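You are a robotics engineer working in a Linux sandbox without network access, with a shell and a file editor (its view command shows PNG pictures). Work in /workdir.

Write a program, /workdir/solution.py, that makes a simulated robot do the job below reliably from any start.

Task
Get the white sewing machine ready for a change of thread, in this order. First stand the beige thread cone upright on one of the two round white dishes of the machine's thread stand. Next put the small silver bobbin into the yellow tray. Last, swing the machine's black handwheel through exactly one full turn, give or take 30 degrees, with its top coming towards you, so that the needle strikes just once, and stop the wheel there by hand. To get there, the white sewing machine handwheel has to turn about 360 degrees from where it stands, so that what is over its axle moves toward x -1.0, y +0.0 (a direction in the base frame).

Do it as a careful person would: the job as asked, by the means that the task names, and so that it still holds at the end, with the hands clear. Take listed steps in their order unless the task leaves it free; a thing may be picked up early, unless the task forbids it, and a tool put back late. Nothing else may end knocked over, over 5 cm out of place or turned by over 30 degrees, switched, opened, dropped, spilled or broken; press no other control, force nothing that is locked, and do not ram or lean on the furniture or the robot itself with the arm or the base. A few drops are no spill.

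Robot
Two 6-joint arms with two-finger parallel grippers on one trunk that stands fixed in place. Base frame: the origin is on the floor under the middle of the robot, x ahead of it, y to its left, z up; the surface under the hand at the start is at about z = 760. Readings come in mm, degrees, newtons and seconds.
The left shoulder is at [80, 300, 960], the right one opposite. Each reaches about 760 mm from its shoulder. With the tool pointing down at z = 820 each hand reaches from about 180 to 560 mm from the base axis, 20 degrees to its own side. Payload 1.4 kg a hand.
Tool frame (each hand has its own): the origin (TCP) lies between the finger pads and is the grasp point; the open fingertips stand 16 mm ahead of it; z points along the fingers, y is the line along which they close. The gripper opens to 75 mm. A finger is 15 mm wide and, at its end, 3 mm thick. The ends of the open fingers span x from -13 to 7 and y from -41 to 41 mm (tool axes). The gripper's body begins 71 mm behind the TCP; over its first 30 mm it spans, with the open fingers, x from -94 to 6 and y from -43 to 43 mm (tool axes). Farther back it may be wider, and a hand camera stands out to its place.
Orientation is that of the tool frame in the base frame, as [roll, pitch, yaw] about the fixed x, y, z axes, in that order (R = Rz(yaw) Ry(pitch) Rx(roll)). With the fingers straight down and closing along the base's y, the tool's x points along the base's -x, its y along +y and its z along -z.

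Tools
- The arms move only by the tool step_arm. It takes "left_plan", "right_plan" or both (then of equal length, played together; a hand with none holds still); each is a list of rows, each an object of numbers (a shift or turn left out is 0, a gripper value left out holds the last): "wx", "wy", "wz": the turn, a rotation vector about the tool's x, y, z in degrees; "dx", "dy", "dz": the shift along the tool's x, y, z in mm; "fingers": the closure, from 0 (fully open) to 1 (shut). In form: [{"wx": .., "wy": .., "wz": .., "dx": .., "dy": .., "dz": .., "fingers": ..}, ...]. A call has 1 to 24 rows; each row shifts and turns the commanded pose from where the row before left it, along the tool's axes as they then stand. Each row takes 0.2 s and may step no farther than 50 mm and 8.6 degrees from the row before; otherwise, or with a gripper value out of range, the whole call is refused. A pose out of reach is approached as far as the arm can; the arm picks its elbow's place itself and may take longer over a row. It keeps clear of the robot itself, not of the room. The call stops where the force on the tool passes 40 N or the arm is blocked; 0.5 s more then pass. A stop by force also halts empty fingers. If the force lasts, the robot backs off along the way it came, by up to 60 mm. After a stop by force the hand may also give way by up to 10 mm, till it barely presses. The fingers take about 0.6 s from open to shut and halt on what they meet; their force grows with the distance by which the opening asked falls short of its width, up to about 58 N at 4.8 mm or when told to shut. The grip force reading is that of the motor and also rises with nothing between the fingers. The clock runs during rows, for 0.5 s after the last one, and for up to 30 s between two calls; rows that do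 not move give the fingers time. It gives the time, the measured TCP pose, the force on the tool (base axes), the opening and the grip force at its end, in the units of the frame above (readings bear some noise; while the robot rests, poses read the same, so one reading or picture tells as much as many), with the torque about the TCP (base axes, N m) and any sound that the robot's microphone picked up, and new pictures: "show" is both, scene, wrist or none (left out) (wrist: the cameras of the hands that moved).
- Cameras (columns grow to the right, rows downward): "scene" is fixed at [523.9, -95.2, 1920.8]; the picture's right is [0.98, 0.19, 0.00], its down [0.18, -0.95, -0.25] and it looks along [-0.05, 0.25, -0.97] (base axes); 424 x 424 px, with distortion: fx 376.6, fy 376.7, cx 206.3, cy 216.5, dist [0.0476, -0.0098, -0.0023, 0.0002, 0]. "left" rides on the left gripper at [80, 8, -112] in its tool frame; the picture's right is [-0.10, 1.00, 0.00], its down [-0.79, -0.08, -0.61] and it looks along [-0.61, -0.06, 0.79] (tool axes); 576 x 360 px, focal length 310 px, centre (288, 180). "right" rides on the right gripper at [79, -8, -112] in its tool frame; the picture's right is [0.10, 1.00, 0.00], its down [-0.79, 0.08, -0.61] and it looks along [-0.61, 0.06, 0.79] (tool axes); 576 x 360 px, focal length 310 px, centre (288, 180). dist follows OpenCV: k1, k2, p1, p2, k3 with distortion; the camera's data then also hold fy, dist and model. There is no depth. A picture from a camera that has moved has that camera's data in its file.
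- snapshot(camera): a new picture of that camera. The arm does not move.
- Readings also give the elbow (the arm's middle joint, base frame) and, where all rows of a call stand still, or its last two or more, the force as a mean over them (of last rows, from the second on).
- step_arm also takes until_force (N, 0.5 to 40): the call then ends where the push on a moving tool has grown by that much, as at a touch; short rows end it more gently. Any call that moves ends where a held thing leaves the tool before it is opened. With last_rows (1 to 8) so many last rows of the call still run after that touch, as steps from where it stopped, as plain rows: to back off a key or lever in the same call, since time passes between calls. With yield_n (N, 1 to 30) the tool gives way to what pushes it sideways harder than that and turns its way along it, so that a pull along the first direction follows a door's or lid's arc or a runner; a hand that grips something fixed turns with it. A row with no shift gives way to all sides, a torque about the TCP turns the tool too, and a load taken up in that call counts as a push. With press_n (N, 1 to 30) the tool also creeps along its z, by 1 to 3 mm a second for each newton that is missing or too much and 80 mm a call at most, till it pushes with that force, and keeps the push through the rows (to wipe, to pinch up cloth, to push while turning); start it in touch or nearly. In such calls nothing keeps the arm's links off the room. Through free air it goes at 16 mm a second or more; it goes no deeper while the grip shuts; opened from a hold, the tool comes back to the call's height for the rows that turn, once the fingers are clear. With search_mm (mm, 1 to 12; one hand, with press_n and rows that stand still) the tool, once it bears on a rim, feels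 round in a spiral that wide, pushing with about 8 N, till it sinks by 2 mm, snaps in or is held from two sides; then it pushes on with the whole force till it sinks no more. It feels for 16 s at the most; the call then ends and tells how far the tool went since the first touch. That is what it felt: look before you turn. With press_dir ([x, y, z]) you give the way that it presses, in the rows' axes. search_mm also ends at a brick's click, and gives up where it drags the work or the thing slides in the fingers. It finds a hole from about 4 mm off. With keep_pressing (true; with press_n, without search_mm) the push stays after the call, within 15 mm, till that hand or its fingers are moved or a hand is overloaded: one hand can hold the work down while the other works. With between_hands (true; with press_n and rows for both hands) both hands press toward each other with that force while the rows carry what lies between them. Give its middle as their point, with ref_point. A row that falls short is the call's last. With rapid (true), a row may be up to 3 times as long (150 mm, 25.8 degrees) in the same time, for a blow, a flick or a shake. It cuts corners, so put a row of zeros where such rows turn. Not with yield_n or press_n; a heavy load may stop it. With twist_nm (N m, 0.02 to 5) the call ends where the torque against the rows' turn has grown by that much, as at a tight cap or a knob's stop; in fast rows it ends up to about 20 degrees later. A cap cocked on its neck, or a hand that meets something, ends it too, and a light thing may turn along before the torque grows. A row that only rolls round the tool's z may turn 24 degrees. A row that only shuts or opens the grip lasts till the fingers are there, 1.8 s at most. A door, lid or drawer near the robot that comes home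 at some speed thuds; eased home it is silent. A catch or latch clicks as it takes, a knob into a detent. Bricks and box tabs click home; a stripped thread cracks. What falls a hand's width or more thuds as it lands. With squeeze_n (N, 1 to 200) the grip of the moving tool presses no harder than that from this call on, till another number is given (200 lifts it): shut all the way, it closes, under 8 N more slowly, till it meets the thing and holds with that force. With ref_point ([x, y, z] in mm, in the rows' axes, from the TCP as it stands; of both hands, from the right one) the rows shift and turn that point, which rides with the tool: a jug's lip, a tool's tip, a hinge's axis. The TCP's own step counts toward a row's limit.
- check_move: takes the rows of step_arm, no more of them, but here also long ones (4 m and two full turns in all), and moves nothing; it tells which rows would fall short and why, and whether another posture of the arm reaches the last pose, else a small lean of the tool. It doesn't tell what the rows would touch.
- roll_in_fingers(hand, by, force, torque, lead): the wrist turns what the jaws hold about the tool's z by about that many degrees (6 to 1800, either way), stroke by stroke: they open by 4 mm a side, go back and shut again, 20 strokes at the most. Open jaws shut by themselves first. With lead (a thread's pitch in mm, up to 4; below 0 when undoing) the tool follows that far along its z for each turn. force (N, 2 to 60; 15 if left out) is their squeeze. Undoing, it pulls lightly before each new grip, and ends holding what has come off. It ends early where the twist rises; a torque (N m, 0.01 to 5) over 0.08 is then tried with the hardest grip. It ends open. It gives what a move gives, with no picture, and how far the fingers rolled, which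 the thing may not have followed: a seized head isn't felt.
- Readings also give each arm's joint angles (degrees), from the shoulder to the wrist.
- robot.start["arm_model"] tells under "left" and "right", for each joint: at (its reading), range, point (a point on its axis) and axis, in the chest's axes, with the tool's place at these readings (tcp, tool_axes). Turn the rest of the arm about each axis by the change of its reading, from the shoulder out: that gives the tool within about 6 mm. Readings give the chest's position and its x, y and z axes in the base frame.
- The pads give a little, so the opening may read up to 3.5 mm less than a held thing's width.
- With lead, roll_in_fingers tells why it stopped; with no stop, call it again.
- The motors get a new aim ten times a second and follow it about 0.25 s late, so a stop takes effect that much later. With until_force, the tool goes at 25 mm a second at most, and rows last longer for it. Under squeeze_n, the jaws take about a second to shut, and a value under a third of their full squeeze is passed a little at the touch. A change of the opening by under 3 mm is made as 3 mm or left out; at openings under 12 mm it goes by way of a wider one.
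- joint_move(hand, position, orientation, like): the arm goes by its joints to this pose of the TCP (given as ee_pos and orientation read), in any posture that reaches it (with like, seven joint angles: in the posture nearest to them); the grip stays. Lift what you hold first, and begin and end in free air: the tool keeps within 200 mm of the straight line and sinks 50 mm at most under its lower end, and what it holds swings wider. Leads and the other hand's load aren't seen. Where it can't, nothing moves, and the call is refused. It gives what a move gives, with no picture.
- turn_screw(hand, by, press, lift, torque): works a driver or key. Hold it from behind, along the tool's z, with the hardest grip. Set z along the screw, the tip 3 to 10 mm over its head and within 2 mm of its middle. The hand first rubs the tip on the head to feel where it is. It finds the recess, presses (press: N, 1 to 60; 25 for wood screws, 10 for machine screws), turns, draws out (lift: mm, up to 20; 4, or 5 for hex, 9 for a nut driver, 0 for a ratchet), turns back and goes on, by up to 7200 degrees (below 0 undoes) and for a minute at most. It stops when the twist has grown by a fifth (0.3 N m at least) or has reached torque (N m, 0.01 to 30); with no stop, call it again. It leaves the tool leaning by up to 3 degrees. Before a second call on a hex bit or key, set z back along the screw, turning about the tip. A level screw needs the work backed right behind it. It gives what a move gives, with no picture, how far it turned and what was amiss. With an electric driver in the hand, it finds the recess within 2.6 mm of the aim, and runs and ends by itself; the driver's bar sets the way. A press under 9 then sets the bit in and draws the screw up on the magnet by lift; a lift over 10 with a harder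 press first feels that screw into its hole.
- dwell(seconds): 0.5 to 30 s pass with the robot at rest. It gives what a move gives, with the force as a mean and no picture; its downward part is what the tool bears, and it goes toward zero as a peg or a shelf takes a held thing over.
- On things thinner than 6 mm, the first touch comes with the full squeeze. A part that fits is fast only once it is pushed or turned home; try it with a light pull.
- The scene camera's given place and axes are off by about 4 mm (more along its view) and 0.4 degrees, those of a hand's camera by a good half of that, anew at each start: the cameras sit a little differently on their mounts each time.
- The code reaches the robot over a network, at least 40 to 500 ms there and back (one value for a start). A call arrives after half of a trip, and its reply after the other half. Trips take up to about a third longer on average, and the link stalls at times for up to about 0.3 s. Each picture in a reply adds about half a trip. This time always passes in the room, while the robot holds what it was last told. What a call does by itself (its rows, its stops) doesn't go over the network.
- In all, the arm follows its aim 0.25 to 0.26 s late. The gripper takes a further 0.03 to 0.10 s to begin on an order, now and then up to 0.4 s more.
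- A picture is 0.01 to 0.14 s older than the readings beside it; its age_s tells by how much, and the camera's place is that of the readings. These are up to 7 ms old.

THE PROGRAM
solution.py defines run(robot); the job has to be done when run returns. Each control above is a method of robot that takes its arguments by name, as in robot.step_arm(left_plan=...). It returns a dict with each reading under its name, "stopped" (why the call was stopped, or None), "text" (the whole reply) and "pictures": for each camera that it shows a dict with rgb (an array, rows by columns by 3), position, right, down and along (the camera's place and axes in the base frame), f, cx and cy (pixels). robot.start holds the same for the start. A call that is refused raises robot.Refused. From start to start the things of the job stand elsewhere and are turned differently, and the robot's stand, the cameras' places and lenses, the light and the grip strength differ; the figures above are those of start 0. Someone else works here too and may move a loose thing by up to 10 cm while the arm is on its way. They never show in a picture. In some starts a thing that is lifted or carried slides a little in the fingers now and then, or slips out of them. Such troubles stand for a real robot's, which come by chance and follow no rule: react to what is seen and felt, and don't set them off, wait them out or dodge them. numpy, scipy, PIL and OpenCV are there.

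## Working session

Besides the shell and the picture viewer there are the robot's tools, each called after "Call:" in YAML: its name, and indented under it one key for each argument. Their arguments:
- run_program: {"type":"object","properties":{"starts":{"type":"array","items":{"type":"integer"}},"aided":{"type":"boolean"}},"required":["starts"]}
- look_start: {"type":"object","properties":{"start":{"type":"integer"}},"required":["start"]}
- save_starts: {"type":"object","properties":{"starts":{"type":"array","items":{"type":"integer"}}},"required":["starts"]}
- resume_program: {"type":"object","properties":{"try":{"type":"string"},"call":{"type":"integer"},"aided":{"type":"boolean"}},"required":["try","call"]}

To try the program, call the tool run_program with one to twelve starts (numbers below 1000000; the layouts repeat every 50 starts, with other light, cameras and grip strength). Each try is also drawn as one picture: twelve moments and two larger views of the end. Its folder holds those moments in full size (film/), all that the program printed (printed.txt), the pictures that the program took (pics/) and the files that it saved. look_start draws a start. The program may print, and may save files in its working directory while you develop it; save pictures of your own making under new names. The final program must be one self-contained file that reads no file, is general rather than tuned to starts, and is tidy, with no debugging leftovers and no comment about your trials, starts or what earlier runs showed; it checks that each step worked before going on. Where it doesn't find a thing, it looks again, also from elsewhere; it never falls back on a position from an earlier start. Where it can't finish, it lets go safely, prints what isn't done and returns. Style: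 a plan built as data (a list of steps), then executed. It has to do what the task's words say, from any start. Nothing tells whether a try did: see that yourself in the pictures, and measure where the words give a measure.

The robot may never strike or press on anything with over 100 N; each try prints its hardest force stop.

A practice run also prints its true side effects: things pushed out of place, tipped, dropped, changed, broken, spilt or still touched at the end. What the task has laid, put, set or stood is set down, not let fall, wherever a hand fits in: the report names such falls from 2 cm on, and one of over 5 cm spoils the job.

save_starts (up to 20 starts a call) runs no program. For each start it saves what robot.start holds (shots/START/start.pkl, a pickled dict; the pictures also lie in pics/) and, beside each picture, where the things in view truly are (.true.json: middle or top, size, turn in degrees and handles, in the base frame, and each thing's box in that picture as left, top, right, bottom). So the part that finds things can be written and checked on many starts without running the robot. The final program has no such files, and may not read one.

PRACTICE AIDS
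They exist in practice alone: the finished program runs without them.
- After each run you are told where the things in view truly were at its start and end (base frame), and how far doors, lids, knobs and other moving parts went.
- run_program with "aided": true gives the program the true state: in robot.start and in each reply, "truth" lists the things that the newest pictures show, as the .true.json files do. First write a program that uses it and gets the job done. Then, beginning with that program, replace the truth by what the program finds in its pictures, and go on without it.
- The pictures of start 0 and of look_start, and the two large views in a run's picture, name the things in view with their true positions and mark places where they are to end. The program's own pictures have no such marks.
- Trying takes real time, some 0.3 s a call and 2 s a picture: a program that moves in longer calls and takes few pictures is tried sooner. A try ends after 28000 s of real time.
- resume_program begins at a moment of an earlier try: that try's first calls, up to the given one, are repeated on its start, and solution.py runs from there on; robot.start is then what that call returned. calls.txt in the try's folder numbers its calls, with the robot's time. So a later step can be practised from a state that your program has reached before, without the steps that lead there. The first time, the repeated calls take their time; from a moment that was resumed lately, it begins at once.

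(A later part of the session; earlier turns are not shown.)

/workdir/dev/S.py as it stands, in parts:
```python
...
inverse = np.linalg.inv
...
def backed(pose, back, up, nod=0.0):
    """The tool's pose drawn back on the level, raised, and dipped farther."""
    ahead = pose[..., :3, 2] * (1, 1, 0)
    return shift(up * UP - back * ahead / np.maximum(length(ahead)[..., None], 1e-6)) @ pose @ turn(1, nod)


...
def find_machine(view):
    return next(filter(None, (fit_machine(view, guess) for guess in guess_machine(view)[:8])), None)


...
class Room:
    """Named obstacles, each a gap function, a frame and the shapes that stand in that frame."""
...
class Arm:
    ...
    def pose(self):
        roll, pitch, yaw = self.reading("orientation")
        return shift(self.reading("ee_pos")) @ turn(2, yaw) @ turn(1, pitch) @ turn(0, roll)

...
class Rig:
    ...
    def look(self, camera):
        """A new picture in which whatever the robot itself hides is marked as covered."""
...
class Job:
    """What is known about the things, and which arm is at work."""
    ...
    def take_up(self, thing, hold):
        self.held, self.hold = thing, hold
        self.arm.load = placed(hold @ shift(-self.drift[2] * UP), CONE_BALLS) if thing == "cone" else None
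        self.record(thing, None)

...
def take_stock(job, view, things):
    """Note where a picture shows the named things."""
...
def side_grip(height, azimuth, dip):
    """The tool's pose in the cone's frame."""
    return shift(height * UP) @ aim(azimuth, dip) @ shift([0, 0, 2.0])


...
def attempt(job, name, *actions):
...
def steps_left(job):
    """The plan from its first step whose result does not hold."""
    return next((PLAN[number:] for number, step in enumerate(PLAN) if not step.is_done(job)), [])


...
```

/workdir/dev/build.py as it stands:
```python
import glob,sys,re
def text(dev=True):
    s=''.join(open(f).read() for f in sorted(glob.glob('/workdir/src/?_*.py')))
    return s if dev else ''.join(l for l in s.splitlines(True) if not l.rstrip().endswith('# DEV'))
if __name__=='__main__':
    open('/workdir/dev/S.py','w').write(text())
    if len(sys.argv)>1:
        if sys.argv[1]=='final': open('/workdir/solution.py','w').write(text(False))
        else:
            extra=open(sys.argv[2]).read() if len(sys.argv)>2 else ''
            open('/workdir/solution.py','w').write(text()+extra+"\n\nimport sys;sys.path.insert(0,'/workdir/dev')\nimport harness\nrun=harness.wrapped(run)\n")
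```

```bash
cd /workdir && cat src/a_arm.py src/b_shapes.py src/e_room.py
```

```text
"""Ready the sewing machine for a change of thread: cone on a dish, bobbin in the tray, one turn of the wheel."""
from collections import Counter, namedtuple
from functools import cached_property

import cv2
import numpy as np
from scipy import ndimage, spatial, special
from scipy.spatial.transform import Rotation

HANDS = ("left", "right")
UP = np.array([0.0, 0.0, 1.0])


class Trouble(Exception):
    """A step did not go as planned."""


# ---------------------------------------------------------------- frames (4 x 4 matrices; mm and degrees)

def turn(axis, degrees):
    """Rotation about coordinate axis 0, 1 or 2; an array of angles gives a stack of frames."""
    angle = np.radians(degrees)
    i, j = (axis + 1) % 3, (axis + 2) % 3
    frame = np.tile(np.eye(4), np.shape(angle) + (1, 1))
    frame[..., i, i] = frame[..., j, j] = np.cos(angle)
    frame[..., j, i] = np.sin(angle)
    frame[..., i, j] = -np.sin(angle)
    return frame


def shift(offset):
    offset = np.asarray(offset, float)
    frame = np.tile(np.eye(4), offset.shape[:-1] + (1, 1))
    frame[..., :3, 3] = offset
    return frame


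def twist(rotvec):
    rotvec = np.asarray(rotvec, float)
    frame = np.tile(np.eye(4), rotvec.shape[:-1] + (1, 1))
    frame[..., :3, :3] = Rotation.from_rotvec(np.radians(rotvec)).as_matrix()
    return frame


def rotvec_of(frame):
    return Rotation.from_matrix(frame[..., :3, :3]).as_rotvec(degrees=True)


def apply(frame, points):
    """Points (n x 3) given in a frame, or in each of a stack of frames, as seen from outside."""
    return np.asarray(points, float) @ np.swapaxes(frame[..., :3, :3], -1, -2) + frame[..., None, :3, 3]


def wrap(degrees):
    return (degrees + 180.0) % 360.0 - 180.0


def heading(vector):
    return np.degrees(np.arctan2(vector[..., 1], vector[..., 0]))


def length(vectors):
    return np.linalg.norm(vectors, axis=-1)


def combinations(*ranges):
    """Every combination of the given values, as one array for each range."""
    return [axis.ravel() for axis in np.meshgrid(*ranges, indexing="ij")]


def blend(start, end, shares):
    """Poses on the straight way between two poses."""
    shares = np.asarray(shares, float)[:, None]
    poses = start @ twist(shares * rotvec_of(inverse(start) @ end))
    poses[:, :3, 3] = start[:3, 3] + shares * (end[:3, 3] - start[:3, 3])
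    return poses


inverse = np.linalg.inv


# ---------------------------------------------------------------- the arms

ARM_BASE = {"left": (60.0, 300.0, 960.0), "right": (60.0, -300.0, 960.0)}
JOINT_SIGNS = {"left": np.array([-1, 1, 1, 1, -1, -1]), "right": np.ones(6)}
JOINT_ZEROS = np.array([0, 0, 90, 0, 90, 0])
JOINT_LIMITS = np.array([[-148, -88, 2, -88, 2, -118], [173, 118, 175, 88, 178, 118]])
JOINT_STIFFNESS = np.array([80.0, 80.0, 80.0, 10.0, 10.0, 10.0])  # N m per radian
JOINT_SLACK = np.array([0.25, 0.85, 0.6, 0.65, 0.6, 0.4])         # how far friction may hold a joint back
SHOULDER, UPPER_ARM, FOREARM, WRIST, FLANGE = 20.0, 264.0, (245.0, 0.0, 60.0), 74.0, (166.3, 0.0, -44.0)
FINGERTIP = 16.0
WIDEST = 75.0


def aim(azimuth, dip, roll=0.0):
    """Tool orientation whose fingers point along the azimuth and dip below the horizontal."""
    return turn(2, azimuth) @ turn(1, dip) @ turn(0, roll) @ turn(1, 90.0)


def backed(pose, back, up, nod=0.0):
    """The tool's pose drawn back on the level, raised, and dipped farther."""
    ahead = pose[..., :3, 2] * (1, 1, 0)
    return shift(up * UP - back * ahead / np.maximum(length(ahead)[..., None], 1e-6)) @ pose @ turn(1, nod)


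def link_frames(hand, joints):
    """Frames of the upper arm, forearm, wrist, hand mount and tool."""
    angles = JOINT_SIGNS[hand] * (np.asarray(joints, float) - JOINT_ZEROS)
    upper = shift(ARM_BASE[hand]) @ turn(2, angles[..., 0]) @ shift([SHOULDER, 0, 0]) @ turn(1, angles[..., 1])
    fore = upper @ shift([0, 0, UPPER_ARM]) @ turn(1, angles[..., 2])
    wrist = fore @ shift(FOREARM) @ turn(1, angles[..., 3])
    mount = wrist @ shift([WRIST, 0, 0]) @ turn(2, -angles[..., 4])
    tool = mount @ turn(0, angles[..., 5]) @ shift(FLANGE) @ turn(1, 90.0)
    return upper, fore, wrist, mount, tool


def tool_pose(hand, joints):
    return link_frames(hand, joints)[-1]


def solve_joints(hand, poses, shortfall=0.0):
    """Joint angles for tool poses; not-a-number where the stretched arm misses them by more than the shortfall."""
    flange = poses @ turn(1, -90.0)
    centre = (flange @ shift(-np.array(FLANGE)))[..., :3, 3] - ARM_BASE[hand]
    swing = heading(centre)
    local = turn(2, -swing) @ flange
    dip = np.degrees(np.arctan2(-local[..., 2, 0], local[..., 0, 0]))
    yaw = -np.degrees(np.arcsin(np.clip(local[..., 1, 0], -1, 1)))
    rest = turn(2, yaw) @ turn(1, -dip) @ local
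    roll = np.degrees(np.arctan2(rest[..., 2, 1], rest[..., 1, 1]))
    out = length(centre[..., :2]) - SHOULDER - WRIST * np.cos(np.radians(dip))
    up = centre[..., 2] + WRIST * np.sin(np.radians(dip))
    span = np.hypot(out, up)
    cosine = (UPPER_ARM ** 2 + span ** 2 - length(FOREARM) ** 2) / (2 * UPPER_ARM * span)
    cosine = np.where(span < UPPER_ARM + length(FOREARM) + shortfall, np.clip(cosine, -1, 1), np.nan)
    lean = np.pi / 2 - np.arctan2(up, out) - np.arccos(cosine)
    slope = np.arctan2(up - UPPER_ARM * np.cos(lean), out - UPPER_ARM * np.sin(lean))
    fore = np.degrees(np.arctan2(FOREARM[2], FOREARM[0]) - slope)
    angles = np.stack([swing, np.degrees(lean), fore - np.degrees(lean), dip - fore, yaw, roll], axis=-1)
    return JOINT_SIGNS[hand] * angles + JOINT_ZEROS


def joint_room(joints):
    """Degrees to the nearest joint limit or to a stretched elbow; negative where out of reach."""
    room = np.minimum(joints - JOINT_LIMITS[0], JOINT_LIMITS[1] - joints)
    room[..., 2] -= 18.0
    return np.nan_to_num(room.min(axis=-1), nan=-99.0)


def spring(hand, joints, force):
    """How far past their angles the springy joints must be told to go, for the fingertips to push with `force`."""
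    probes = joints[..., None, :] + np.vstack([np.zeros(6), 0.01 * np.eye(6)])
    tips = apply(tool_pose(hand, probes), [(0, 0, FINGERTIP)])[..., 0, :]
    levers = (tips[..., 1:, :] - tips[..., :1, :]) / 1000.0 / np.radians(0.01)
    return np.degrees((levers @ force[..., None])[..., 0] / JOINT_STIFFNESS)


def vertical_slack(hand, joints):
    """How far friction alone may hold the tool above its command."""
    heights = tool_pose(hand, joints + np.vstack([np.zeros(6), np.diag(JOINT_SLACK)]))[:, 2, 3]
    return np.abs(heights[1:] - heights[0]).sum()


def chain(start, end, count):
    """Balls (x, y, z, radius) in a row."""
    return np.linspace(start, end, count)


def finger_balls(opening):
    balls = []
    for side in (-1, 1):
        pad = side * opening / 2
        balls += [chain((-3, pad + side * 2, 9, 7), (-8, pad + side * 7, -22, 12), 4),
                  chain((-8, pad + side * 11, -40, 15), (-8, pad + side * 16, -60, 18), 2),
                  chain((-24, pad + side * 8, -36, 14), (-56, pad + side * 12, -64, 18), 3)]
    return np.vstack(balls)


HAND_BALLS = np.vstack([[(x, y, -88, 22) for x in (-14, -44, -74) for y in (-28, 0, 28)],
                        [(-44, 0, -120, 36)], chain((5, 0, -135, 12), (55, 0, -128, 12), 4), [(88, -9, -118, 23), (88, 9, -118, 23)]])
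LINK_BALLS = (np.vstack([chain((0, 0, 0, 44), (0, 0, 200, 44), 6), [(0, 0, UPPER_ARM, 62)]]),
              np.vstack([[(35, 0, 45, 62)], chain((80, 0, 60, 40), (245, 0, 60, 40), 6)]),
              np.array([(35, 0, 25, 38), (74, 0, 45, 38), (74, 0, 65, 38)]),
              np.array([(-12, 0, 0, 40), (18, 0, 0, 38)]))
SHOULDER_BALLS = 4
BALLS_BEFORE_FINGERS = len(np.vstack(LINK_BALLS + (HAND_BALLS,)))


def gripper_shapes(opening):
    """The fingers and the gripper's body as convex shapes in the tool's frame."""
    finger = np.array([(2, 0, 16), (-6, 0, 16), (2, 3, 16), (-6, 3, 16), (6, 0, -50), (-60, 0, -55), (6, 22, -55),
                       (-30, 32, -62), (6, 26, -66), (6, 0, -66)]) + (0, opening / 2, 0)
    body = np.column_stack(combinations((-94, 8), (-52, 52), (-101, -68)))
    return finger, finger * (1, -1, 1), body


def arm_balls(hand, joints, opening, load=None):
    """Centres and radii of balls that cover an arm; `load` holds more balls in the tool's frame."""
    tool = [HAND_BALLS, finger_balls(opening)] + ([] if load is None else [load])
    groups = LINK_BALLS + (np.vstack(tool),)
    centres = [apply(frame, balls[:, :3]) for frame, balls in zip(link_frames(hand, joints), groups)]
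    return np.concatenate(centres, axis=-2), np.concatenate([balls[:, 3] for balls in groups])


# ---------------------------------------------------------------- sizes of the things
# The machine's frame lies on the floor under the wheel: x leads away from the operator, y along the axle.

TABLE_TOP = 780.0
TABLE = (-262.0, 298.0, -311.0, 889.0)
BED, BED_TOP = (-130.0, 130.0, -5.0, 515.0), 798.0
WHEEL_FACE, WHEEL_RADIUS = np.array([0.0, -13.0, 1005.0]), 55.0
WHEEL_PROFILE = ((0.0, 52.0), (3.0, 55.0), (18.0, 55.0), (27.0, 50.0))  # (depth behind the face, radius)
POLE = (230.0, -171.0)
DISHES, DISH_RADIUS = np.array([(230.0, -86.0, 966.0), (230.0, -256.0, 966.0)]), 55.0
MACHINE_BOXES = np.array([(*BED, TABLE_TOP, BED_TOP),
                          (-62, 62, 20, 160, 798, 1075),       # pillar
                          (-95, -60, 40, 155, 838, 958),       # stitch dial and reverse lever
                          (-55, 80, 160, 400, 945, 1065),      # arm
                          (-85, -50, 200, 260, 990, 1035),     # thread tension
                          (-10, 10, 190, 220, 1060, 1125),     # spool pin
                          (-70, 80, 390, 500, 798, 1070),      # head
                          (-10, 20, 440, 470, 1060, 1125)])    # presser screw
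WHEEL_BOXES = np.array([(-55, 55, -13, 20, 975, 1035), (-44, 44, -13, 20, 961, 1049), (-30, 30, -13, 20, 950, 1060)])
STAND_POSTS = np.array([(*POLE, 10, TABLE_TOP, 1450), (*POLE, 32, TABLE_TOP, 792), (*POLE, 34, 945, 962)])
DISH_POSTS = np.array([(x, y, DISH_RADIUS, z - 14, z) for x, y, z in DISHES])
CLUTTER = (-270.0, 700.0, -1100.0, -345.0, 0.0, 950.0)  # kept out of: the crowded bench past the table's end
TRUNK_BOXES = np.array([(-100, 160, -450, 450, 800, 860), (-100, -20, -40, 40, 860, 1900)])
SHOULDER_POSTS = np.array([(x, y, 48, 860, 1010) for x, y, _ in ARM_BASE.values()])

# The cone from its foot up, as (height, radius) of the rims of its green foot, its thread and its green tip.
CONE_FOOT = ((0.0, 37.0), (4.0, 37.0), (16.0, 29.5))
CONE_THREAD = ((16.0, 29.5), (127.0, 22.0))
CONE_TIP = ((127.0, 11.7), (147.0, 10.5))
CONE_BALLS = np.vstack([[(26 * np.cos(a), 26 * np.sin(a), 10, 12) for a in np.radians(np.arange(0, 360, 45))],
                        chain((0, 0, 31, 30), (0, 0, 112, 24), 6), [(0, 0, 137, 14)]])
BOBBIN_RADIUS, BOBBIN_BORE, BOBBIN_HEIGHT = 13.0, 3.1, 11.0
BOBBIN_BOXES = np.array([(-11, 11, -11, 11, 0, BOBBIN_HEIGHT)])
TRAY_SIZE, TRAY_FLOOR = (150.0, 90.0, 18.0), 3.0
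TRAY_WALLS = np.array([(-75, 75, -45, -40, 0, 18), (-75, 75, 40, 45, 0, 18), (-75, -70, -45, 45, 0, 18), (70, 75, -45, 45, 0, 18)])
CONE_ANYWHERE = np.array([(*TABLE[:3], 450.0, TABLE_TOP, 930.0)])  # kept out of while the cone's place is unknown


def ring(centre, radius, count, axis=2):
    angles = np.linspace(0, 2 * np.pi, count, endpoint=False)
    across = np.eye(3)[[(axis + 1) % 3, (axis + 2) % 3]]
    return np.asarray(centre, float) + radius * np.column_stack([np.cos(angles), np.sin(angles)]) @ across


def rims(profile, count=20):
    return np.vstack([ring((0, 0, height), radius, count) for height, radius in profile])


def corners(box):
    return np.column_stack(combinations(box[0:2], box[2:4], box[4:6])).astype(float)


def post_rims(post):
    x, y, radius, bottom, top = post
    return rims(((bottom, radius), (top, radius))) + (x, y, 0)


def placed(pose, balls):
    return np.column_stack([apply(pose, balls[:, :3]), balls[:, 3]])


# ---------------------------------------------------------------- keeping clear of the room

ROOMY = 45.0  # the gap that a travelling arm likes to keep


def box_gaps(points, box):
    x, y, z = (np.abs(points[..., k] - (box[2 * k] + box[2 * k + 1]) / 2) - (box[2 * k + 1] - box[2 * k]) / 2
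               for k in range(3))
    outside = np.sqrt(np.maximum(x, 0) ** 2 + np.maximum(y, 0) ** 2 + np.maximum(z, 0) ** 2)
    return outside + np.minimum(np.maximum(np.maximum(x, y), z), 0)


def post_gaps(points, post):
    x, y, radius, bottom, top = post
    out = np.hypot(points[..., 0] - x, points[..., 1] - y) - radius
    up = np.abs(points[..., 2] - (bottom + top) / 2) - (top - bottom) / 2
    return np.hypot(np.maximum(out, 0), np.maximum(up, 0)) + np.minimum(np.maximum(out, up), 0)


def ball_gaps(points, balls):
    """Gaps to a cluster of balls; far from it, those to one ball round them all."""
    middle = balls[:, :3].mean(axis=0)
    gaps = length(points - middle) - np.max(length(balls[:, :3] - middle) + balls[:, 3])
    near = gaps < 2 * ROOMY
    gaps[near] = (spatial.distance.cdist(points[near], balls[:, :3]) - balls[:, 3]).min(axis=1)
    return gaps


class Room:
    """Named obstacles, each a gap function, a frame and the shapes that stand in that frame."""

    def __init__(self, machine):
        self.obstacles = {"table": (box_gaps, machine, [(-3000, 3000, -3000, 3000, 0, TABLE_TOP)]),
                          "bench": (box_gaps, machine, [CLUTTER]),
                          "machine": (box_gaps, machine, MACHINE_BOXES),
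                          "wheel": (box_gaps, machine, WHEEL_BOXES),
                          "stand": (post_gaps, machine, STAND_POSTS),
                          "dishes": (post_gaps, machine, DISH_POSTS),
                          "trunk": (box_gaps, np.eye(4), TRUNK_BOXES),
                          "shoulders": (post_gaps, np.eye(4), SHOULDER_POSTS)}

    def put_balls(self, name, *clusters):
        self.obstacles[name] = (ball_gaps, np.eye(4), [balls for balls in clusters if len(balls)])

    def put_boxes(self, name, frame, boxes):
        self.obstacles[name] = (box_gaps, frame, boxes)

    def remove(self, name):
        self.obstacles.pop(name, None)

    def gaps(self, hand, joints, opening, load=None, touching=(), ignoring=()):
        """Each of the arm's balls' gap to the nearest obstacle, but for those ignored or touched by fingers and load."""
        centres, radii = arm_balls(hand, joints, opening, load)
        nearest = np.full(centres.shape[:-1], 999.0)
        for name, (gaps_to, frame, shapes) in self.obstacles.items():
            if name != hand and name not in ignoring:
                counted = slice(SHOULDER_BALLS, BALLS_BEFORE_FINGERS if name in touching else None)
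                points = apply(inverse(frame), centres[..., counted, :])
                for shape in shapes:
                    nearest[..., counted] = np.minimum(nearest[..., counted], gaps_to(points, shape))
        return nearest - radii

    def ease(self, hand, poses, opening, load=None, touching=(), ignoring=()):
        """How comfortably the arm takes each row of poses: 1 with room to spare, 0 or less where it cannot."""
        joints = solve_joints(hand, poses)
        ease = np.minimum(joint_room(joints).min(axis=-1) / 18.0, 1.0)
        reachable = ease > 0
        if reachable.any():
            gaps = self.gaps(hand, joints[reachable], opening, load, touching, ignoring).min(axis=(-2, -1))
            ease[reachable] = np.minimum(ease[reachable], gaps / 35.0)
        return ease

    def route(self, hand, start, goal, opening, load=None):
        """A smooth path of joint angles that keeps clear, found by refining random bends of the straight one."""
        shares = np.linspace(0, 1, 36)[:, None]
        straight = start + shares * (goal - start)
        bumps = np.hstack([special.comb(4, k) * shares ** k * (1 - shares) ** (4 - k) for k in (1, 2, 3)])
        ends = np.array([start, goal])
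        end_gaps, end_centres = self.gaps(hand, ends, opening, load), arm_balls(hand, ends, opening, load)[0]

        def judge(bends):
            paths = straight + bumps @ bends
            centres, gaps = arm_balls(hand, paths, opening, load)[0], self.gaps(hand, paths, opening, load)
            wanted = np.minimum(ROOMY, np.minimum(*(end_gaps[k] + 0.3 * length(centres - end_centres[k]) for k in (0, 1))))
            lack = np.maximum(wanted - gaps, 0).max(axis=-1)
            strain = np.maximum(np.minimum(4.0, joint_room(ends).min()) - joint_room(paths), 0)
            travel = length(np.diff(centres, axis=1)).max(axis=-1).sum(axis=-1)
            costs = travel + 2.0 * (lack ** 2).mean(axis=1) ** 0.5 * 20 + 300.0 * strain.mean(axis=1)
            if load is not None:
                uprights = tool_pose(hand, paths)[..., 2, :3]
                costs += 600.0 * length(uprights - uprights[:, :1]).max(axis=1)
            clear = (gaps > np.minimum(0.4 * wanted, wanted - 4.0)).all(axis=(1, 2)) & (strain.max(axis=1) < 2)
            return costs + 1000.0 * ~clear, clear, lack.max(axis=1)

        dice, best = np.random.default_rng(0), np.zeros((1, 3, 6))
        _, clear, lack = judge(best)
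        for spread in (45.0, 90.0):
            if clear[0] and (lack[0] < 6 or spread > 45):
                break
            middle, spread = np.zeros((3, 6)), np.full((3, 6), spread) * (0.7, 0.7, 1, 1, 0.6, 0.3)
            for _ in range(10):
                bends = np.concatenate([best[:1], middle + spread * dice.standard_normal((90, 3, 6))])
                costs, clear, lack = judge(bends)
                order = np.argsort(costs)[:12]
                best, clear, lack = bends[order], clear[order], lack[order]
                middle, spread = best.mean(axis=0), 0.7 * best.std(axis=0) + 0.25 * spread
        if not clear[0]:
            raise Trouble(f"the {hand} arm has no clear way")
        return straight + bumps @ best[0]
```

```bash
cd /workdir && cat src/f_motion.py src/g_job.py
```

```text
# ---------------------------------------------------------------- moving the arms

PARKED = np.array([0.0, -15.0, 105.0, 78.0, 90.0, 0.0])


class Arm:
    """One arm. Its joints are springy: it is told its `target` angles, plus a `trim`, plus what its `push` takes."""

    def __init__(self, rig, hand):
        self.rig, self.hand = rig, hand
        self.load = None    # balls round what the hand carries
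        self.refuge = None  # the pose in free air from which it went to work
        self.restart()

    def restart(self):
        self.command, self.target, self.trim, self.push = self.pose, self.joints, np.zeros(6), np.zeros(3)

    def reading(self, name):
        return self.rig.readings[f"{self.hand}_{name}"]

    @property
    def joints(self):
        return np.array(self.reading("joint angles"))[[0, 1, 3, 4, 5, 6]]

    @property
    def pose(self):
        roll, pitch, yaw = self.reading("orientation")
        return shift(self.reading("ee_pos")) @ turn(2, yaw) @ turn(1, pitch) @ turn(0, roll)

    @property
    def opening(self):
        return self.reading("opening")

    @property
    def aimed(self):
        return tool_pose(self.hand, self.target)

    def step(self, rows, **options):
        reply = self.rig.call("step_arm", **{f"{self.hand}_plan": rows}, **options)
        if reply["stopped"] or "out of reach" in reply["text"]:
            self.restart()
            raise Trouble(reply["stopped"] or f"the {self.hand} arm fell short")

    def play(self, commands, pace):
        """Go through commanded joint angles, starting and ending softly so that the arm does not swing.

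        A row takes the tool or the elbow about `pace` mm at the most.
        """
        commands = np.clip(commands, JOINT_LIMITS[0] + (1, 1, 16, 1, 1, 1), JOINT_LIMITS[1] - 1)
        commands = np.vstack([solve_joints(self.hand, self.command, np.inf), commands])
        poses = np.concatenate([self.command[None], tool_pose(self.hand, commands)])
        hops = inverse(poses[:-1]) @ poses[1:]
        swings = np.abs(np.diff(commands[:, :3], axis=0, prepend=commands[:1, :3])) @ (4.0, 5.0, 2.0)
        run = np.cumsum(np.max([length(hops[:, :3, 3]), 6.0 * length(rotvec_of(hops)), swings], axis=0) + 1e-6)
        marks = run[-1] * np.sin(np.linspace(0, np.pi / 2, int(1.6 * run[-1] / pace) + 2)[1:]) ** 2
        poses = tool_pose(self.hand, np.column_stack([np.interp(marks, run, column) for column in commands.T]))
        for first in range(0, len(poses), 24):
            batch = poses[first:first + 24]
            hops = inverse(np.concatenate([self.command[None], batch[:-1]])) @ batch
            self.step([dict(zip(("dx", "dy", "dz", "wx", "wy", "wz"), map(float, row)))
                       for row in np.hstack([hops[:, :3, 3], rotvec_of(hops)])])
            self.command = batch[-1]

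    def follow(self, path, pace, push=None):
        """Go along a path of joint angles while the push changes evenly, or as given for each point."""
        if not (joint_room(path) > -8).all():
            raise Trouble(f"the {self.hand} arm cannot reach")
        pushes = push if np.ndim(push) == 2 else np.linspace(self.push, self.push if push is None else push, len(path))
        self.target, self.push = path[-1], pushes[-1]
        self.play(path + self.trim + spring(self.hand, path, pushes), pace)

    def travel(self, pose):
        """Go to a pose by a way that keeps clear of everything."""
        goal = solve_joints(self.hand, pose)
        if joint_room(goal) < -4:
            raise Trouble(f"the {self.hand} arm cannot reach")
        path = self.rig.room_now().route(self.hand, self.target, goal, self.opening, self.load)
        self.trim, self.refuge = np.zeros(6), None
        self.follow(path, 40.0 if self.load is None else 30.0)
        self.refuge = pose

    def slide(self, pose, pace=12.0, push=None):
        """Go to a pose in a straight line."""
        self.follow(solve_joints(self.hand, blend(self.aimed, pose, np.linspace(0, 1, 12)), 12.0), pace, push)

    def settle(self, tolerance=2.0):
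        """Make up for friction and sag till the tool is where it is meant to be."""
        for _ in range(4):
            miss = inverse(self.aimed) @ self.pose
            if length(miss[:3, 3]) < tolerance and length(rotvec_of(miss)) < 2.0:
                return
            self.trim = np.clip(self.trim + 0.8 * (self.target - self.joints), -5.0, 5.0)
            self.follow(self.target[None], 8.0)

    def lower_to_touch(self, depth):
        """Lower the tool bit by bit till more than friction holds it up; tells whether it did, within the depth."""
        heights, lag = [self.pose[2, 3]], 5.0 + vertical_slack(self.hand, self.target)
        for _ in range(int(3 * depth / lag) + 6):
            self.slide(shift(-lag / 3 * UP) @ self.aimed)
            heights.append(self.pose[2, 3])
            resting = len(heights) > 2 and heights[-3] - heights[-1] < lag / 6
            if resting and heights[-1] > tool_pose(self.hand, self.target + self.trim)[2, 3] + lag:
                return True
        return False

    def rest(self, push=(0.0, 0.0, 0.0)):
        """Aim at where the tool is, so that it bears nothing and does not spring away on letting go."""
        self.trim, self.push = np.zeros(6), np.array(push, float)
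        self.follow(self.joints[None], 10.0)

    def fingers(self, opening, squeeze=200.0):
        self.step([{"fingers": float(np.clip(1.0 - opening / WIDEST, 0, 1))}], squeeze_n=squeeze)

    def rise(self, height):
        """Lift the tool straight toward a height, as far as there is reach and room."""
        if self.aimed[2, 3] < height:
            poses = blend(self.aimed, backed(self.aimed, 0.0, height - self.aimed[2, 3]), np.linspace(0, 1, 12))
            ease = self.rig.room_now().ease(self.hand, poses[:, None], self.opening, ignoring=("cone",))
            self.slide(poses[np.cumprod(ease >= min(ease[0], 0.3)).sum() - 1], 25.0)

    def park(self):
        """Fold the arm up where it hides least of the table from the scene camera."""
        view = self.rig.overview
        options = PARKED - np.outer((10, 35, 60, 85), np.eye(6)[0])
        pixels = view.project(table_spots(self.rig.machine, 30.0))
        hidden = [sample(view.ball_mask(*arm_balls(self.hand, joints, WIDEST)).astype(np.float32), pixels).sum()
                  for joints in options]
        best = options[np.argmin(hidden + 2.0 * np.arange(len(options)))]
        if np.abs(best - self.target).max() > 1:
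            self.travel(tool_pose(self.hand, best))


class Rig:
    """The robot: its arms, its cameras, its newest readings and the room round it."""

    def __init__(self, robot):
        self.robot, self.readings = robot, robot.start
        self.arms = {hand: Arm(self, hand) for hand in HANDS}
        self.camera_fixes = {camera: np.eye(4) for camera in ("scene", *HANDS)}
        self.machine = self.room = self.overview = None

    def call(self, control, **arguments):
        try:
            reply = getattr(self.robot, control)(**arguments)
        except self.robot.Refused as refusal:
            raise Trouble(f"the robot refused: {refusal}") from refusal
        self.readings = {**self.readings, **reply}
        return reply

    def room_now(self):
        for hand, arm in self.arms.items():
            self.room.put_balls(hand, *np.array_split(np.column_stack(arm_balls(hand, arm.joints, arm.opening)), 8))
        return self.room

    def look(self, camera):
        """A new picture in which whatever the robot itself hides is marked as covered."""
        view = View(self.call("snapshot", camera=camera)["pictures"][camera])
        view.pose = view.pose @ self.camera_fixes[camera]
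        for hand, arm in self.arms.items():
            if hand == camera:
                view.covered |= view.shape_mask([apply(arm.pose, shape) for shape in gripper_shapes(arm.opening)], 8)
            elif camera == "scene":
                view.covered |= view.ball_mask(*arm_balls(hand, arm.joints, arm.opening))
        return view


# ---------------------------------------------------------------- the job's state and the survey

THINGS = ("cone", "tray", "bobbin")
AZIMUTHS = np.arange(-180.0, 180.0, 10.0)
SEARCH_SPOTS = np.array([(x, y, TABLE_TOP) for x, y in ((-170, -170), (50, -170), (-190, 70), (-190, 270), (190, -20))])


class Job:
    """What is known about the things, and which arm is at work."""

    def __init__(self, robot):
        self.rig = Rig(robot)
        self.arm = None
        self.places = dict.fromkeys(THINGS)  # where each loose thing was last seen
        self.false_leads = []                # places at which the hand's camera did not find the bobbin
        self.failed_grips = []               # the hand and azimuth of each try that did not get it
        self.held = self.hold = None         # the thing in the hand, and its pose in the tool's frame
        self.origin = self.width = None      # the tool's pose and its opening when it took that thing
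        self.drift = np.zeros(3)             # from where the scene camera sees a thing to where the hand finds it
        self.lean = np.eye(4)                # how an upright thing seems to lean to the hand at work
        self.cone_carried = self.bobbin_laid = False
        self.mark = None                     # the angle at which the wheel's mark was last seen
        self.turned = self.unseen = 0.0      # how far the mark had come by then, and the fingertips since

    def note(self, tag, **kw):  # DEV
        self.rig.robot.note(tag, hand=self.arm and self.arm.hand, fixes=dict(self.rig.camera_fixes), M=self.rig.machine, **kw)  # DEV

    def use(self, hand):
        """Put an arm to work and the other one out of the way."""
        for other in set(HANDS) - {hand}:
            self.rig.arms[other].park()
        self.arm = self.rig.arms[hand]
        return self.arm

    def record(self, thing, pose):
        """Note a thing's place, or with None that it is unknown, and keep the arms clear of it."""
        room = self.rig.room
        self.places[thing] = pose
        room.remove(thing)
        if thing == "cone" and pose is not None:
            room.put_balls(thing, placed(pose, CONE_BALLS))
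        elif thing == "cone" and self.held != thing:
            room.put_boxes(thing, self.rig.machine, CONE_ANYWHERE)
        elif pose is not None:
            room.put_boxes(thing, pose, TRAY_WALLS if thing == "tray" else BOBBIN_BOXES)

    def take_up(self, thing, hold):
        self.held, self.hold = thing, hold
        self.arm.load = placed(hold @ shift(-self.drift[2] * UP), CONE_BALLS) if thing == "cone" else None
        self.record(thing, None)

    def give_up(self, pose):
        """Note that the held thing has left the hand, and where it is if that is known."""
        thing, self.held, self.hold, self.arm.load = self.held, None, None, None
        self.record(thing, pose)

    def lose_track(self, thing):
        self.record(thing, None)
        return Trouble(f"the {thing} is not where it seemed to be")


def locate_machine(job):
    """Find the machine past the arms, then park them and place it afresh in the open view."""
    rig = job.rig
    for parked in (False, True):
        rig.camera_fixes["scene"], fix = np.eye(4), rig.camera_fixes["scene"]
        view = rig.look("scene")
        found = fit_machine(view, rig.machine) if parked else find_machine(view)
        if found is not None:
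            rig.machine, rig.room, fix = found[0], Room(found[0]), inverse(view.pose) @ found[1]
        elif not parked:
            for arm in rig.arms.values():
                arm.slide(backed(arm.aimed, 0.0, 50.0), 25.0)
            raise Trouble("it does not show")
        view.pose, rig.camera_fixes["scene"], rig.overview = view.pose @ fix, fix, view
        for thing in THINGS:
            job.record(thing, None)
        take_stock(job, view, THINGS)
        park_arms(job)


def best_bobbin(job, view):
    """The likeliest place of the bobbin within reach.

    The bed, which has round parts of its own, is less likely, as is a false lead; each of those makes the test stricter.
    """
    spots = table_spots(job.rig.machine, 2.5)
    spots = spots[spatial.distance.cdist(spots, list(ARM_BASE.values())).min(axis=1) < 740]
    leads = [(likeness - 0.25 * (place[2] > TABLE_TOP + 9)
              - 0.15 * sum(length(place - false) < 25 for false in job.false_leads), place)
             for likeness, place in find_bobbins(view, spots, 5)]
    likeness, place = max(leads, key=lambda lead: lead[0], default=(0.0, None))
    job.note("bobbin leads", scores=[lead[0] for lead in leads], best=place)  # DEV
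    return shift(place) if likeness > 0.34 + 0.03 * min(len(job.false_leads), 4) else None


def take_stock(job, view, things):
    """Note where a picture shows the named things."""
    machine, seen = job.rig.machine, {}
    if "cone" in things and job.cone_carried:
        seen["cone"] = find_cone(view, np.vstack([patch(dish, 42, 6) for dish in apply(machine, DISHES)]))
    if "cone" in things and seen.get("cone") is None:
        seen["cone"] = find_cone(view, table_spots(machine, 6.0))
    cone = job.places["cone"] if seen.get("cone") is None else seen["cone"]
    view.covered |= view.shape_mask(machine_shapes(machine))
    view.covered |= view.shape_mask([apply(cone, part[0]) for part in CONE_PARTS if cone is not None], 1)
    if "tray" in things:
        seen["tray"] = find_tray(view, table_spots(machine, 7.0))
    if "bobbin" in things:
        seen["bobbin"] = best_bobbin(job, view)
    for thing, pose in seen.items():
        if pose is not None:
            job.record(thing, pose)
    job.note("stock", **seen)  # DEV


def glance(job):
    """Take stock with the scene camera, the arms where they are."""
    job.rig.overview = job.rig.look("scene")
    take_stock(job, job.rig.overview, ("tray",) if job.held else THINGS)


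def park_arms(job):
    """Park the arms, but for one that holds something; they rise first if they may be near an unseen cone."""
    for arm in job.rig.arms.values():
        if not (job.held and arm is job.arm):
            if job.places["cone"] is None and job.held != "cone":
                arm.rise(975.0)
            arm.park()


def survey(job):
    park_arms(job)
    glance(job)


def locate(job, thing):
    """A thing's pose. If the scene camera has not shown it, the hands' cameras search the table."""
    rig = job.rig
    azimuths, dips = combinations(AZIMUTHS, (60.0, 75.0, 90.0))
    for spot in apply(rig.machine, SEARCH_SPOTS):
        if job.places[thing] is not None:
            break
        poses = shift(spot) @ aim(azimuths, dips) @ shift([50.0, 0.0, -250.0])
        inward = np.cos(np.radians(azimuths - heading(rig.machine[:3, 3] - spot)))
        options = []
        for hand in [job.arm.hand] if job.held else HANDS:
            scores = np.minimum(rig.room_now().ease(hand, poses[:, None], WIDEST), 0.7) + 0.003 * (dips - 90) + 0.05 * inward
            options.append((scores.max(), hand, np.argmax(scores)))
        score, hand, best = max(options)
        job.note("search", thing=thing, score=score, which=hand, az=azimuths[best], dip=dips[best])  # DEV
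        if score > 0:
            arm = job.use(hand)
            arm.travel(poses[best])
            if not job.held:
                arm.fingers(WIDEST)
            take_stock(job, rig.look(hand), (thing,))
    if job.places[thing] is None:
        raise Trouble(f"the {thing} shows nowhere")
    return job.places[thing]


def check_hold(job):
    if job.arm.opening < 6:
        raise Trouble(f"the {job.held} has slipped out of the fingers")


def set_down(job, opening):
    """Lower the held thing till it is borne, and let go of it there."""
    arm = job.arm
    pose = backed(arm.aimed, 0.0, -18.0)  # DEV
    if not arm.lower_to_touch(45.0):
        raise Trouble(f"nothing bears the {job.held}")
    check_hold(job)
    arm.rest(-0.5 * UP)
    job.note("down", miss=arm.pose[:3, 3] - pose[:3, 3], opening=arm.opening)  # DEV
    place = arm.pose @ job.hold
    arm.fingers(0.0, 4.0)
    arm.fingers(opening)
    job.give_up(place)


def put_down(job):
    """Set the held thing down on the table just under it, and take the hand away."""
    arm = job.arm
    set_down(job, WIDEST)
    arm.slide(backed(arm.pose @ shift([0, 0, -65.0]), 0.0, 20.0), push=np.zeros(3))
    arm.refuge = None


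def put_back(job, pose):
    """Carry the held thing to where it rests on the table with the tool at that pose, and put it down."""
    job.arm.travel(backed(pose, 0.0, 50.0))
    job.arm.settle(4.0)
    job.arm.slide(backed(pose, 0.0, 18.0))
    put_down(job)


def barely_lifted(job):
    return job.arm.pose[2, 3] < job.origin[2, 3] + 70


def let_go(job):
    """Put whatever the hand holds on the table: where it is if that is low, else where it was taken from."""
    if job.held and barely_lifted(job):
        put_down(job)
    elif job.held:
        put_back(job, job.origin)
```

```bash
cd /workdir && cat src/h_cone.py dev/t_plan.py; cat runs/045_start1217/calls.txt | cut -c1-200; cat runs/045_start1217/printed.txt
```

```text
# ---------------------------------------------------------------- the cone
# The hand takes it from the side, with the camera toward its foot, and carries it to the dish nearly level.

CONE_WEIGHT = 2.4
PLACE_STAGES = ((6.0, 40.0), (0.0, 5.0), (75.0, 15.0))  # (back, up) from the grip
Way = namedtuple("Way", "height azimuths dips stages")   # stages are (back, up, nod) in the cone's frame
STANDING = Way(108.0, AZIMUTHS, (10.0, 13.0, 16.0, 20.0), ((95.0, 35.0, 20.0), (45.0, 6.0, 4.0), (0.0, 0.0)))
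LYING = Way(85.0, (0.0,), (0.0, 5.0, 10.0, 15.0), ((85.0, 0.0), (45.0, 0.0), (0.0, 0.0)))


def is_upright(cone):
    return cone[2, 2] > 0.9


def side_grip(height, azimuth, dip):
    """The tool's pose in the cone's frame."""
    return shift(height * UP) @ aim(azimuth, dip) @ shift([0, 0, 2.0])


def staged(poses, stages):
    return np.stack([backed(poses, *stage) for stage in stages], axis=-3)


def best_placing(job, hand, hold, lean):
    """The easiest tool pose that stands the held cone on a dish, and its ease.

    At the end of the arm's reach the cone may be a little short of the middle and tipped back.
    """
    dish, azimuth, tip, short = combinations((0, 1), AZIMUTHS, (0.0, 3.0, 6.0, 9.0, 12.0), (0.0, 5.0, 10.0))
    level_hold = hold @ turn(2, heading(inverse(hold)[:3, 2]))
    feet = shift(apply(job.rig.machine, DISHES)[dish] + job.drift) @ turn(2, azimuth) @ shift(np.outer(short, (-1, 0, 0)))
    poses = feet @ lean @ turn(1, -tip) @ inverse(level_hold)
    ease = job.rig.room_now().ease(hand, staged(poses, PLACE_STAGES), WIDEST, ignoring=("cone",))
    sideways = np.abs(wrap(azimuth - heading(feet[:, :3, 3] - ARM_BASE[hand])))
    scores = np.minimum(ease, 0.7) - 0.025 * tip - 0.01 * short - 0.001 * sideways
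    return poses[np.argmax(scores)], scores.max()


def best_picking(job, hand, cone, way, dip, roll=0.0):
    """The easiest grip, in the cone's frame, on the cone at that pose, and its ease."""
    grips = side_grip(way.height, np.array(way.azimuths), dip) @ turn(2, roll)
    poses = cone @ staged(grips, way.stages)
    ease = job.rig.room_now().ease(hand, poses, WIDEST, touching=("table",), ignoring=("cone",))
    ease -= 0.001 * np.abs(wrap(heading(-poses[:, -1, :3, 0] + poses[:, -1, :3, 2]) - heading(cone[:3, 3] - ARM_BASE[hand])))
    return grips[np.argmax(ease)], ease.max()


def placing_eases(job, way):
    """For each hand and dip of the grip, how easily it would stand the cone on a dish."""
    return {(hand, dip): best_placing(job, hand, inverse(side_grip(way.height, 0.0, dip)), np.eye(4))[1]
            for hand in HANDS for dip in way.dips}


def best_carrying(job, cone, way, placings):
    """The score, hand and grip that best get the cone from that pose to a dish."""
    options = []
    for (hand, dip), placing in placings.items():
        if placing > -0.6:
            grip, picking = best_picking(job, hand, cone, way, dip)
            options.append((min(picking, placing + 0.2) + 0.2 * (picking + placing), hand, grip))
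    return max(options, key=lambda option: option[0], default=(-9.0, None, None))


def choose_cone_grip(job, cone, way):
    """A hand and a grip that reach a dish too; failing that, any with which the cone can be moved."""
    score, hand, grip = best_carrying(job, cone, way, placing_eases(job, way))
    job.note("cone grip", best=score, which=hand, up=cone[2, 2])  # DEV
    if score < 0:
        rolls = (0.0,) if way is STANDING else (0.0, 180.0)
        options = [(*best_picking(job, hand, cone, way, dip, roll), hand)
                   for hand in HANDS for dip in (-25.0, -10.0, 0.0, 10.0, 20.0, 30.0, 45.0) for roll in rolls]
        grip, score, hand = max(options, key=lambda option: option[1])
        job.note("cone regrip", best=score, which=hand, grip=rotvec_of(grip))  # DEV
    if score < -0.1:
        raise Trouble("neither arm reaches the cone")
    return hand, grip


def take_cone(job):
    rig, cone = job.rig, locate(job, "cone")
    way = STANDING if is_upright(cone) else LYING
    cone = shift(cone[:3, 3]) if way is STANDING else cone
    job.drift, job.lean, level = np.zeros(3), np.eye(4), apply(cone, [70 * UP])[0, 2]
    hand, grip = choose_cone_grip(job, cone, way)
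    arm = job.use(hand)
    arm.travel(cone @ backed(grip, *way.stages[0]))
    arm.fingers(WIDEST)
    from_afar = find_cone(rig.look("scene"), table_spots(rig.machine, 6.0))
    for stage, leaning, tolerance in zip(way.stages, (2.0 if way is STANDING else 6.0, 4.0, 2.0), (45.0, 18.0, 14.0)):
        arm.slide(cone @ backed(grip, *stage))
        arm.settle(3.0)
        seen = sight_cone(rig.look(hand), cone, leaning)
        job.note("cone seen", leaning=leaning, cone=cone, seen=seen, lean=seen is not None and np.degrees(seen[:2, 2]))  # DEV
        if seen is None or length(apply(seen - cone, [way.height * UP])) > tolerance:
            raise job.lose_track("cone")
        cone = seen
    arm.slide(cone @ grip)
    arm.settle()
    arm.fingers(0.0, 30.0 if way is STANDING else 50.0)
    seen = sight_cone(rig.look(hand), cone, 2.0)
    job.note("cone gripped", cone=cone, seen=seen, opening=arm.opening)  # DEV
    if not 36 < arm.opening < 58:
        raise job.lose_track("cone")
    job.drift[2] = apply(cone, [70 * UP])[0, 2] - level
    if from_afar is not None and length(apply(cone - from_afar, [70 * UP])[0, :2]) < 30:
        job.drift[:2] = apply(cone - from_afar, [70 * UP])[0, :2]
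    if way is STANDING:
        facing = turn(2, heading(grip[:3, 2]))
        job.lean = inverse(facing) @ shift(-cone[:3, 3]) @ cone @ facing
    job.origin, job.width, job.cone_carried = arm.pose, arm.opening, True
    job.take_up("cone", inverse(arm.pose) @ (cone if seen is None else seen))
    arm.slide(arm.aimed, push=CONE_WEIGHT * UP)
    arm.slide(backed(arm.aimed, 8.0, 30.0 if way is STANDING else 60.0))
    arm.settle(5.0)
    check_cone_hold(job)
    arm.refuge = None


def holds_cone_well(job):
    """Whether the fingers have the cone by the full width of its thread, not by an edge."""
    if job.held != "cone":
        return False
    pinch = inverse(job.hold)[:3, 3]
    return job.arm.opening > job.width - 3.5 and length(pinch[:2]) < 16 and pinch[2] < CONE_THREAD[1][0] - 6


def check_cone_hold(job):
    """See that the cone is still held well, and how it sits in the fingers. Tells how far its foot has shifted."""
    arm, before = job.arm, job.hold
    check_hold(job)
    view = job.rig.look(arm.hand)
    for leaning in (6.0, 20.0):
        seen = sight_cone(view, arm.pose @ before, leaning)
        job.note("cone held", cone=arm.pose @ before, seen=seen, opening=arm.opening, foot=seen is not None and (inverse(arm.pose) @ seen - before)[:3, 3], turn=seen is not None and rotvec_of(inverse(arm.pose) @ seen @ inverse(before)))  # DEV
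        if seen is not None:
            job.take_up("cone", inverse(arm.pose) @ seen)
            break
    if not holds_cone_well(job):
        raise Trouble("the cone has slid to the edge of the fingers")
    return length(job.hold[:3, 3] - before[:3, 3])


def move_cone_within_reach(job):
    """Put the cone back on the table, turned and placed so that it can be taken in a way that reaches a dish."""
    arm, rig, was = job.arm, job.rig, job.origin @ job.hold
    way = STANDING if was[2, 2] > 0.7 else LYING
    spots = table_spots(rig.machine, 55.0)
    inner = apply(inverse(rig.machine), spots)
    spots = spots[(inner[:, 2] == TABLE_TOP) & (box_gaps(inner, (*TABLE, 0, 2000)) < -100)]
    attitudes = turn(2, AZIMUTHS[::2]) if way is STANDING else lying(AZIMUTHS[::2])
    cones = (shift(spots)[:, None] @ attitudes).reshape(-1, 4, 4)
    poses = cones @ inverse(job.hold @ turn(2, heading(inverse(job.hold)[:3, 2])))
    ease = rig.room_now().ease(arm.hand, staged(poses, ((0, 0), (0, 50))), WIDEST, arm.load, touching=("table",))
    placings, best = placing_eases(job, way), np.argsort(-ease)[:60]
    scores = [min(ease[k], best_carrying(job, shift(cones[k, :3, 3]) if way is STANDING else cones[k], way, placings)[0])
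              for k in best]
    job.note("cone shift", score=max(scores), to=cones[best[np.argmax(scores)]])  # DEV
    if max(scores) < 0:
        raise Trouble("there is no place from which an arm gets the cone to a dish")
    put_back(job, poses[best[np.argmax(scores)]])


def stand_cone(job):
    arm = job.arm
    for _ in range(4):
        place, ease = best_placing(job, arm.hand, job.hold, job.lean)
        job.note("placing", place=place, ease=ease, tilt=np.degrees((place @ job.hold)[:2, 2]), drift=job.drift)  # DEV
        if ease < -0.6:
            return move_cone_within_reach(job)
        arm.push = CONE_WEIGHT * UP
        arm.travel(backed(place, *PLACE_STAGES[0]))
        arm.settle(4.0)
        if check_cone_hold(job) < 10:
            break
    arm.slide(backed(place, 0.0, 18.0))
    set_down(job, WIDEST)
    arm.refuge = backed(arm.pose, *PLACE_STAGES[2])
    arm.slide(arm.refuge, push=np.zeros(3))
    seen = sight_cone(job.rig.look(arm.hand), job.places["cone"], 8.0)
    job.note("cone left", cone=job.places["cone"], seen=seen, lean=seen is not None and np.degrees(seen[:2, 2]))  # DEV
    if seen is None or not is_upright(seen):
        raise job.lose_track("cone")


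def cone_stands_on_dish(job):
    cone = job.places["cone"]
    if cone is None or not is_upright(cone):
        return False
    misses = cone[:3, 3] - apply(job.rig.machine, DISHES)
    return bool(np.any((length(misses[:, :2]) < 36) & (np.abs(misses[:, 2]) < 40)))
from logs import *
from multiprocessing import Pool
class R:
    def __init__(s,d): s.start=d;s.n=[]
    def note(s,tag,**kw): s.n.append((tag,kw))
def setup(s):
    d,t=load(s);r=R(d);job=Job(r);rig=job.rig;rig.machine=t['M'];rig.room=Room(t['M'])
    rig.overview=view_at([('s',{},d)],0,'scene')[0]
    for h in HANDS: rig.readings[h+'_joint angles']=list(np.insert(PARKED-np.eye(6)[0]*35,2,0))
    job.record('cone',shift([*t['cone'][:2],780]));job.record('tray',shift([*t['tray'][:2],780])@turn(2,t['tray_yaw']));job.record('bobbin',shift([*t['bobbin'][:2],780]))
    return job,r,t
def one(s):
    job,r,t=setup(s);out=''
    try:
        h,g=choose_cone_grip(job,job.places['cone'],STANDING);out+='cone %s %.2f az %d dip %d'%(h[0],r.n[0][1]['best'],heading(g[:3,2]),-np.degrees(np.arcsin(g[2,2])))+(' REGRIP' if len(r.n)>1 else '')
        pl=best_placing(job,h,inverse(g),np.eye(4));job.record('cone',pl[0]@inverse(g));out+=' place %.2f'%pl[1]
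    except Trouble as e: out+=str(e)
    try:
        c=choose_bobbin_grip(job,job.places['bobbin'][:3,3],job.places['tray']);out+=' | bob %.2f %s %d %d lay %s'%(r.n[-1][1]['best'],c[0][0],c[1],c[2],show(best_laying(job,c[0],job.places['tray'],c[2])[0]))
    except Trouble as e: out+=' | '+str(e)
    return s,out
if __name__=='__main__':
    for s,o in Pool(2).map(one,range(50)): print(s,o)
1 0.1 s snapshot
2 8.8 s step_arm
3 14.9 s step_arm
4 15.0 s snapshot
5 22.7 s step_arm
6 24.6 s step_arm
7 25.4 s step_arm
8 25.5 s snapshot
9 26.5 s step_arm
10 27.3 s step_arm
11 27.5 s snapshot
12 31.1 s step_arm
13 31.9 s step_arm
14 32.7 s step_arm
15 33.5 s step_arm
16 34.4 s step_arm
17 34.5 s snapshot
18 36.7 s step_arm
19 38.0 s step_arm
20 38.9 s step_arm
21 39.0 s snapshot
22 40.2 s step_arm
23 41.2 s step_arm
24 42.2 s step_arm
25 43.3 s step_arm
26 45.7 s step_arm
27 45.8 s snapshot
28 47.6 s step_arm
29 50.1 s step_arm
30 51.1 s step_arm
31 53.2 s dwell
32 57.9 s step_arm
33 58.0 s snapshot
34 65.6 s step_arm
35 66.8 s step_arm
36 66.9 s snapshot
37 68.9 s step_arm
38 70.0 s step_arm
39 70.1 s snapshot
40 71.1 s snapshot
41 73.3 s step_arm
42 74.4 s step_arm
43 74.5 s snapshot
44 75.5 s snapshot
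45 77.8 s step_arm
46 79.0 s step_arm
47 79.2 s snapshot
48 80.2 s snapshot
49 82.4 s step_arm
50 83.6 s step_arm
51 83.7 s snapshot
52 84.7 s snapshot
53 86.9 s step_arm
54 88.0 s step_arm
55 88.1 s snapshot
56 89.0 s snapshot
57 91.2 s step_arm
58 92.2 s step_arm
59 92.3 s snapshot
60 93.3 s snapshot
61 95.3 s step_arm
62 96.3 s step_arm
63 96.5 s snapshot
64 97.5 s snapshot
65 99.6 s step_arm
66 100.6 s step_arm
67 100.7 s snapshot
68 101.8 s snapshot
69 103.8 s step_arm
70 104.8 s step_arm
71 105.0 s snapshot
72 105.9 s snapshot
pick up the thread cone: stopped in row 5 (right hand): the held thing left the tool; the commanded pose is now the measured one
pick up the thread cone: neither arm reaches the cone
pick up the thread cone: neither arm reaches the cone
pick up the thread cone: neither arm reaches the cone
pick up the thread cone: neither arm reaches the cone
pick up the thread cone: neither arm reaches the cone
pick up the thread cone: neither arm reaches the cone
pick up the thread cone: neither arm reaches the cone
pick up the thread cone: neither arm reaches the cone
pick up the thread cone: neither arm reaches the cone
Not done: pick up the thread cone; stand the cone on a dish; pick up the bobbin; lay the bobbin in the tray; turn the handwheel once
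```

```bash
cd /workdir && cat dev/harness.py && cat > dev/x_slid2.py <<'EOF'

_run=run
def run(robot):
    job=Job(robot);rig=job.rig
    arm=job.arm=rig.arms['right'];arm.target=arm.joints
    view=rig.look("scene");found=find_machine(view)
    rig.machine,rig.room=found[0],Room(found[0]);fix=inverse(view.pose)@found[1]
    view.pose,rig.camera_fixes["scene"],rig.overview=view.pose@fix,fix,view
    take_stock(job,view,("tray","bobbin"))
    job.origin=backed(arm.pose,-8.0,-38.0);job.width=43.5;job.cone_carried=True
    dip=np.degrees(np.arcsin(-arm.pose[2,2]))
    job.take_up("cone",inverse(side_grip(108.0,0.0,dip)))
    arm.refuge=backed(job.origin,95.0,35.0,20.0)
    print('opening',arm.opening,arm.pose[:3,3],dip)
    attempt(job,"back off",back_off)
    print('after back off',job.held,job.places['cone'])
    tries=Counter()
    while left:=steps_left(job):
        step=left[0]
        if step.name=="pick up the bobbin": break
        tries[step.name]+=1
        if tries[step.name]>step.tries: break
        if not attempt(job,step.name,*step.actions): attempt(job,"back off",back_off)
    print([s.name for s in left])
EOF
python dev/build.py dev dev/x_slid2.py
```

```text
"""dev only: logs every reply and builds solution.py"""
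import pickle,time,traceback,numpy as np
class Logged:
    def __init__(s,robot): s._r=robot;s.start=robot.start;s.Refused=robot.Refused;s.log=[('start',{},robot.start)];s.notes=[]
    def __getattr__(s,name):
        f=getattr(s._r,name)
        def g(**kw):
            r=f(**kw);s.log.append((name,kw,r));return r
        return g
    def note(s,tag,**kw): s.notes.append((len(s.log)-1,tag,kw))
    def save(s): pickle.dump((s.log,s.notes),open('log.pkl','wb'))
def wrapped(run):
    def go(robot):
        np.set_printoptions(precision=1,suppress=True,linewidth=170)
        L=Logged(robot)
        try: run(L)
        except Exception: traceback.print_exc(limit=-4)
        finally: L.save()
    return go
```

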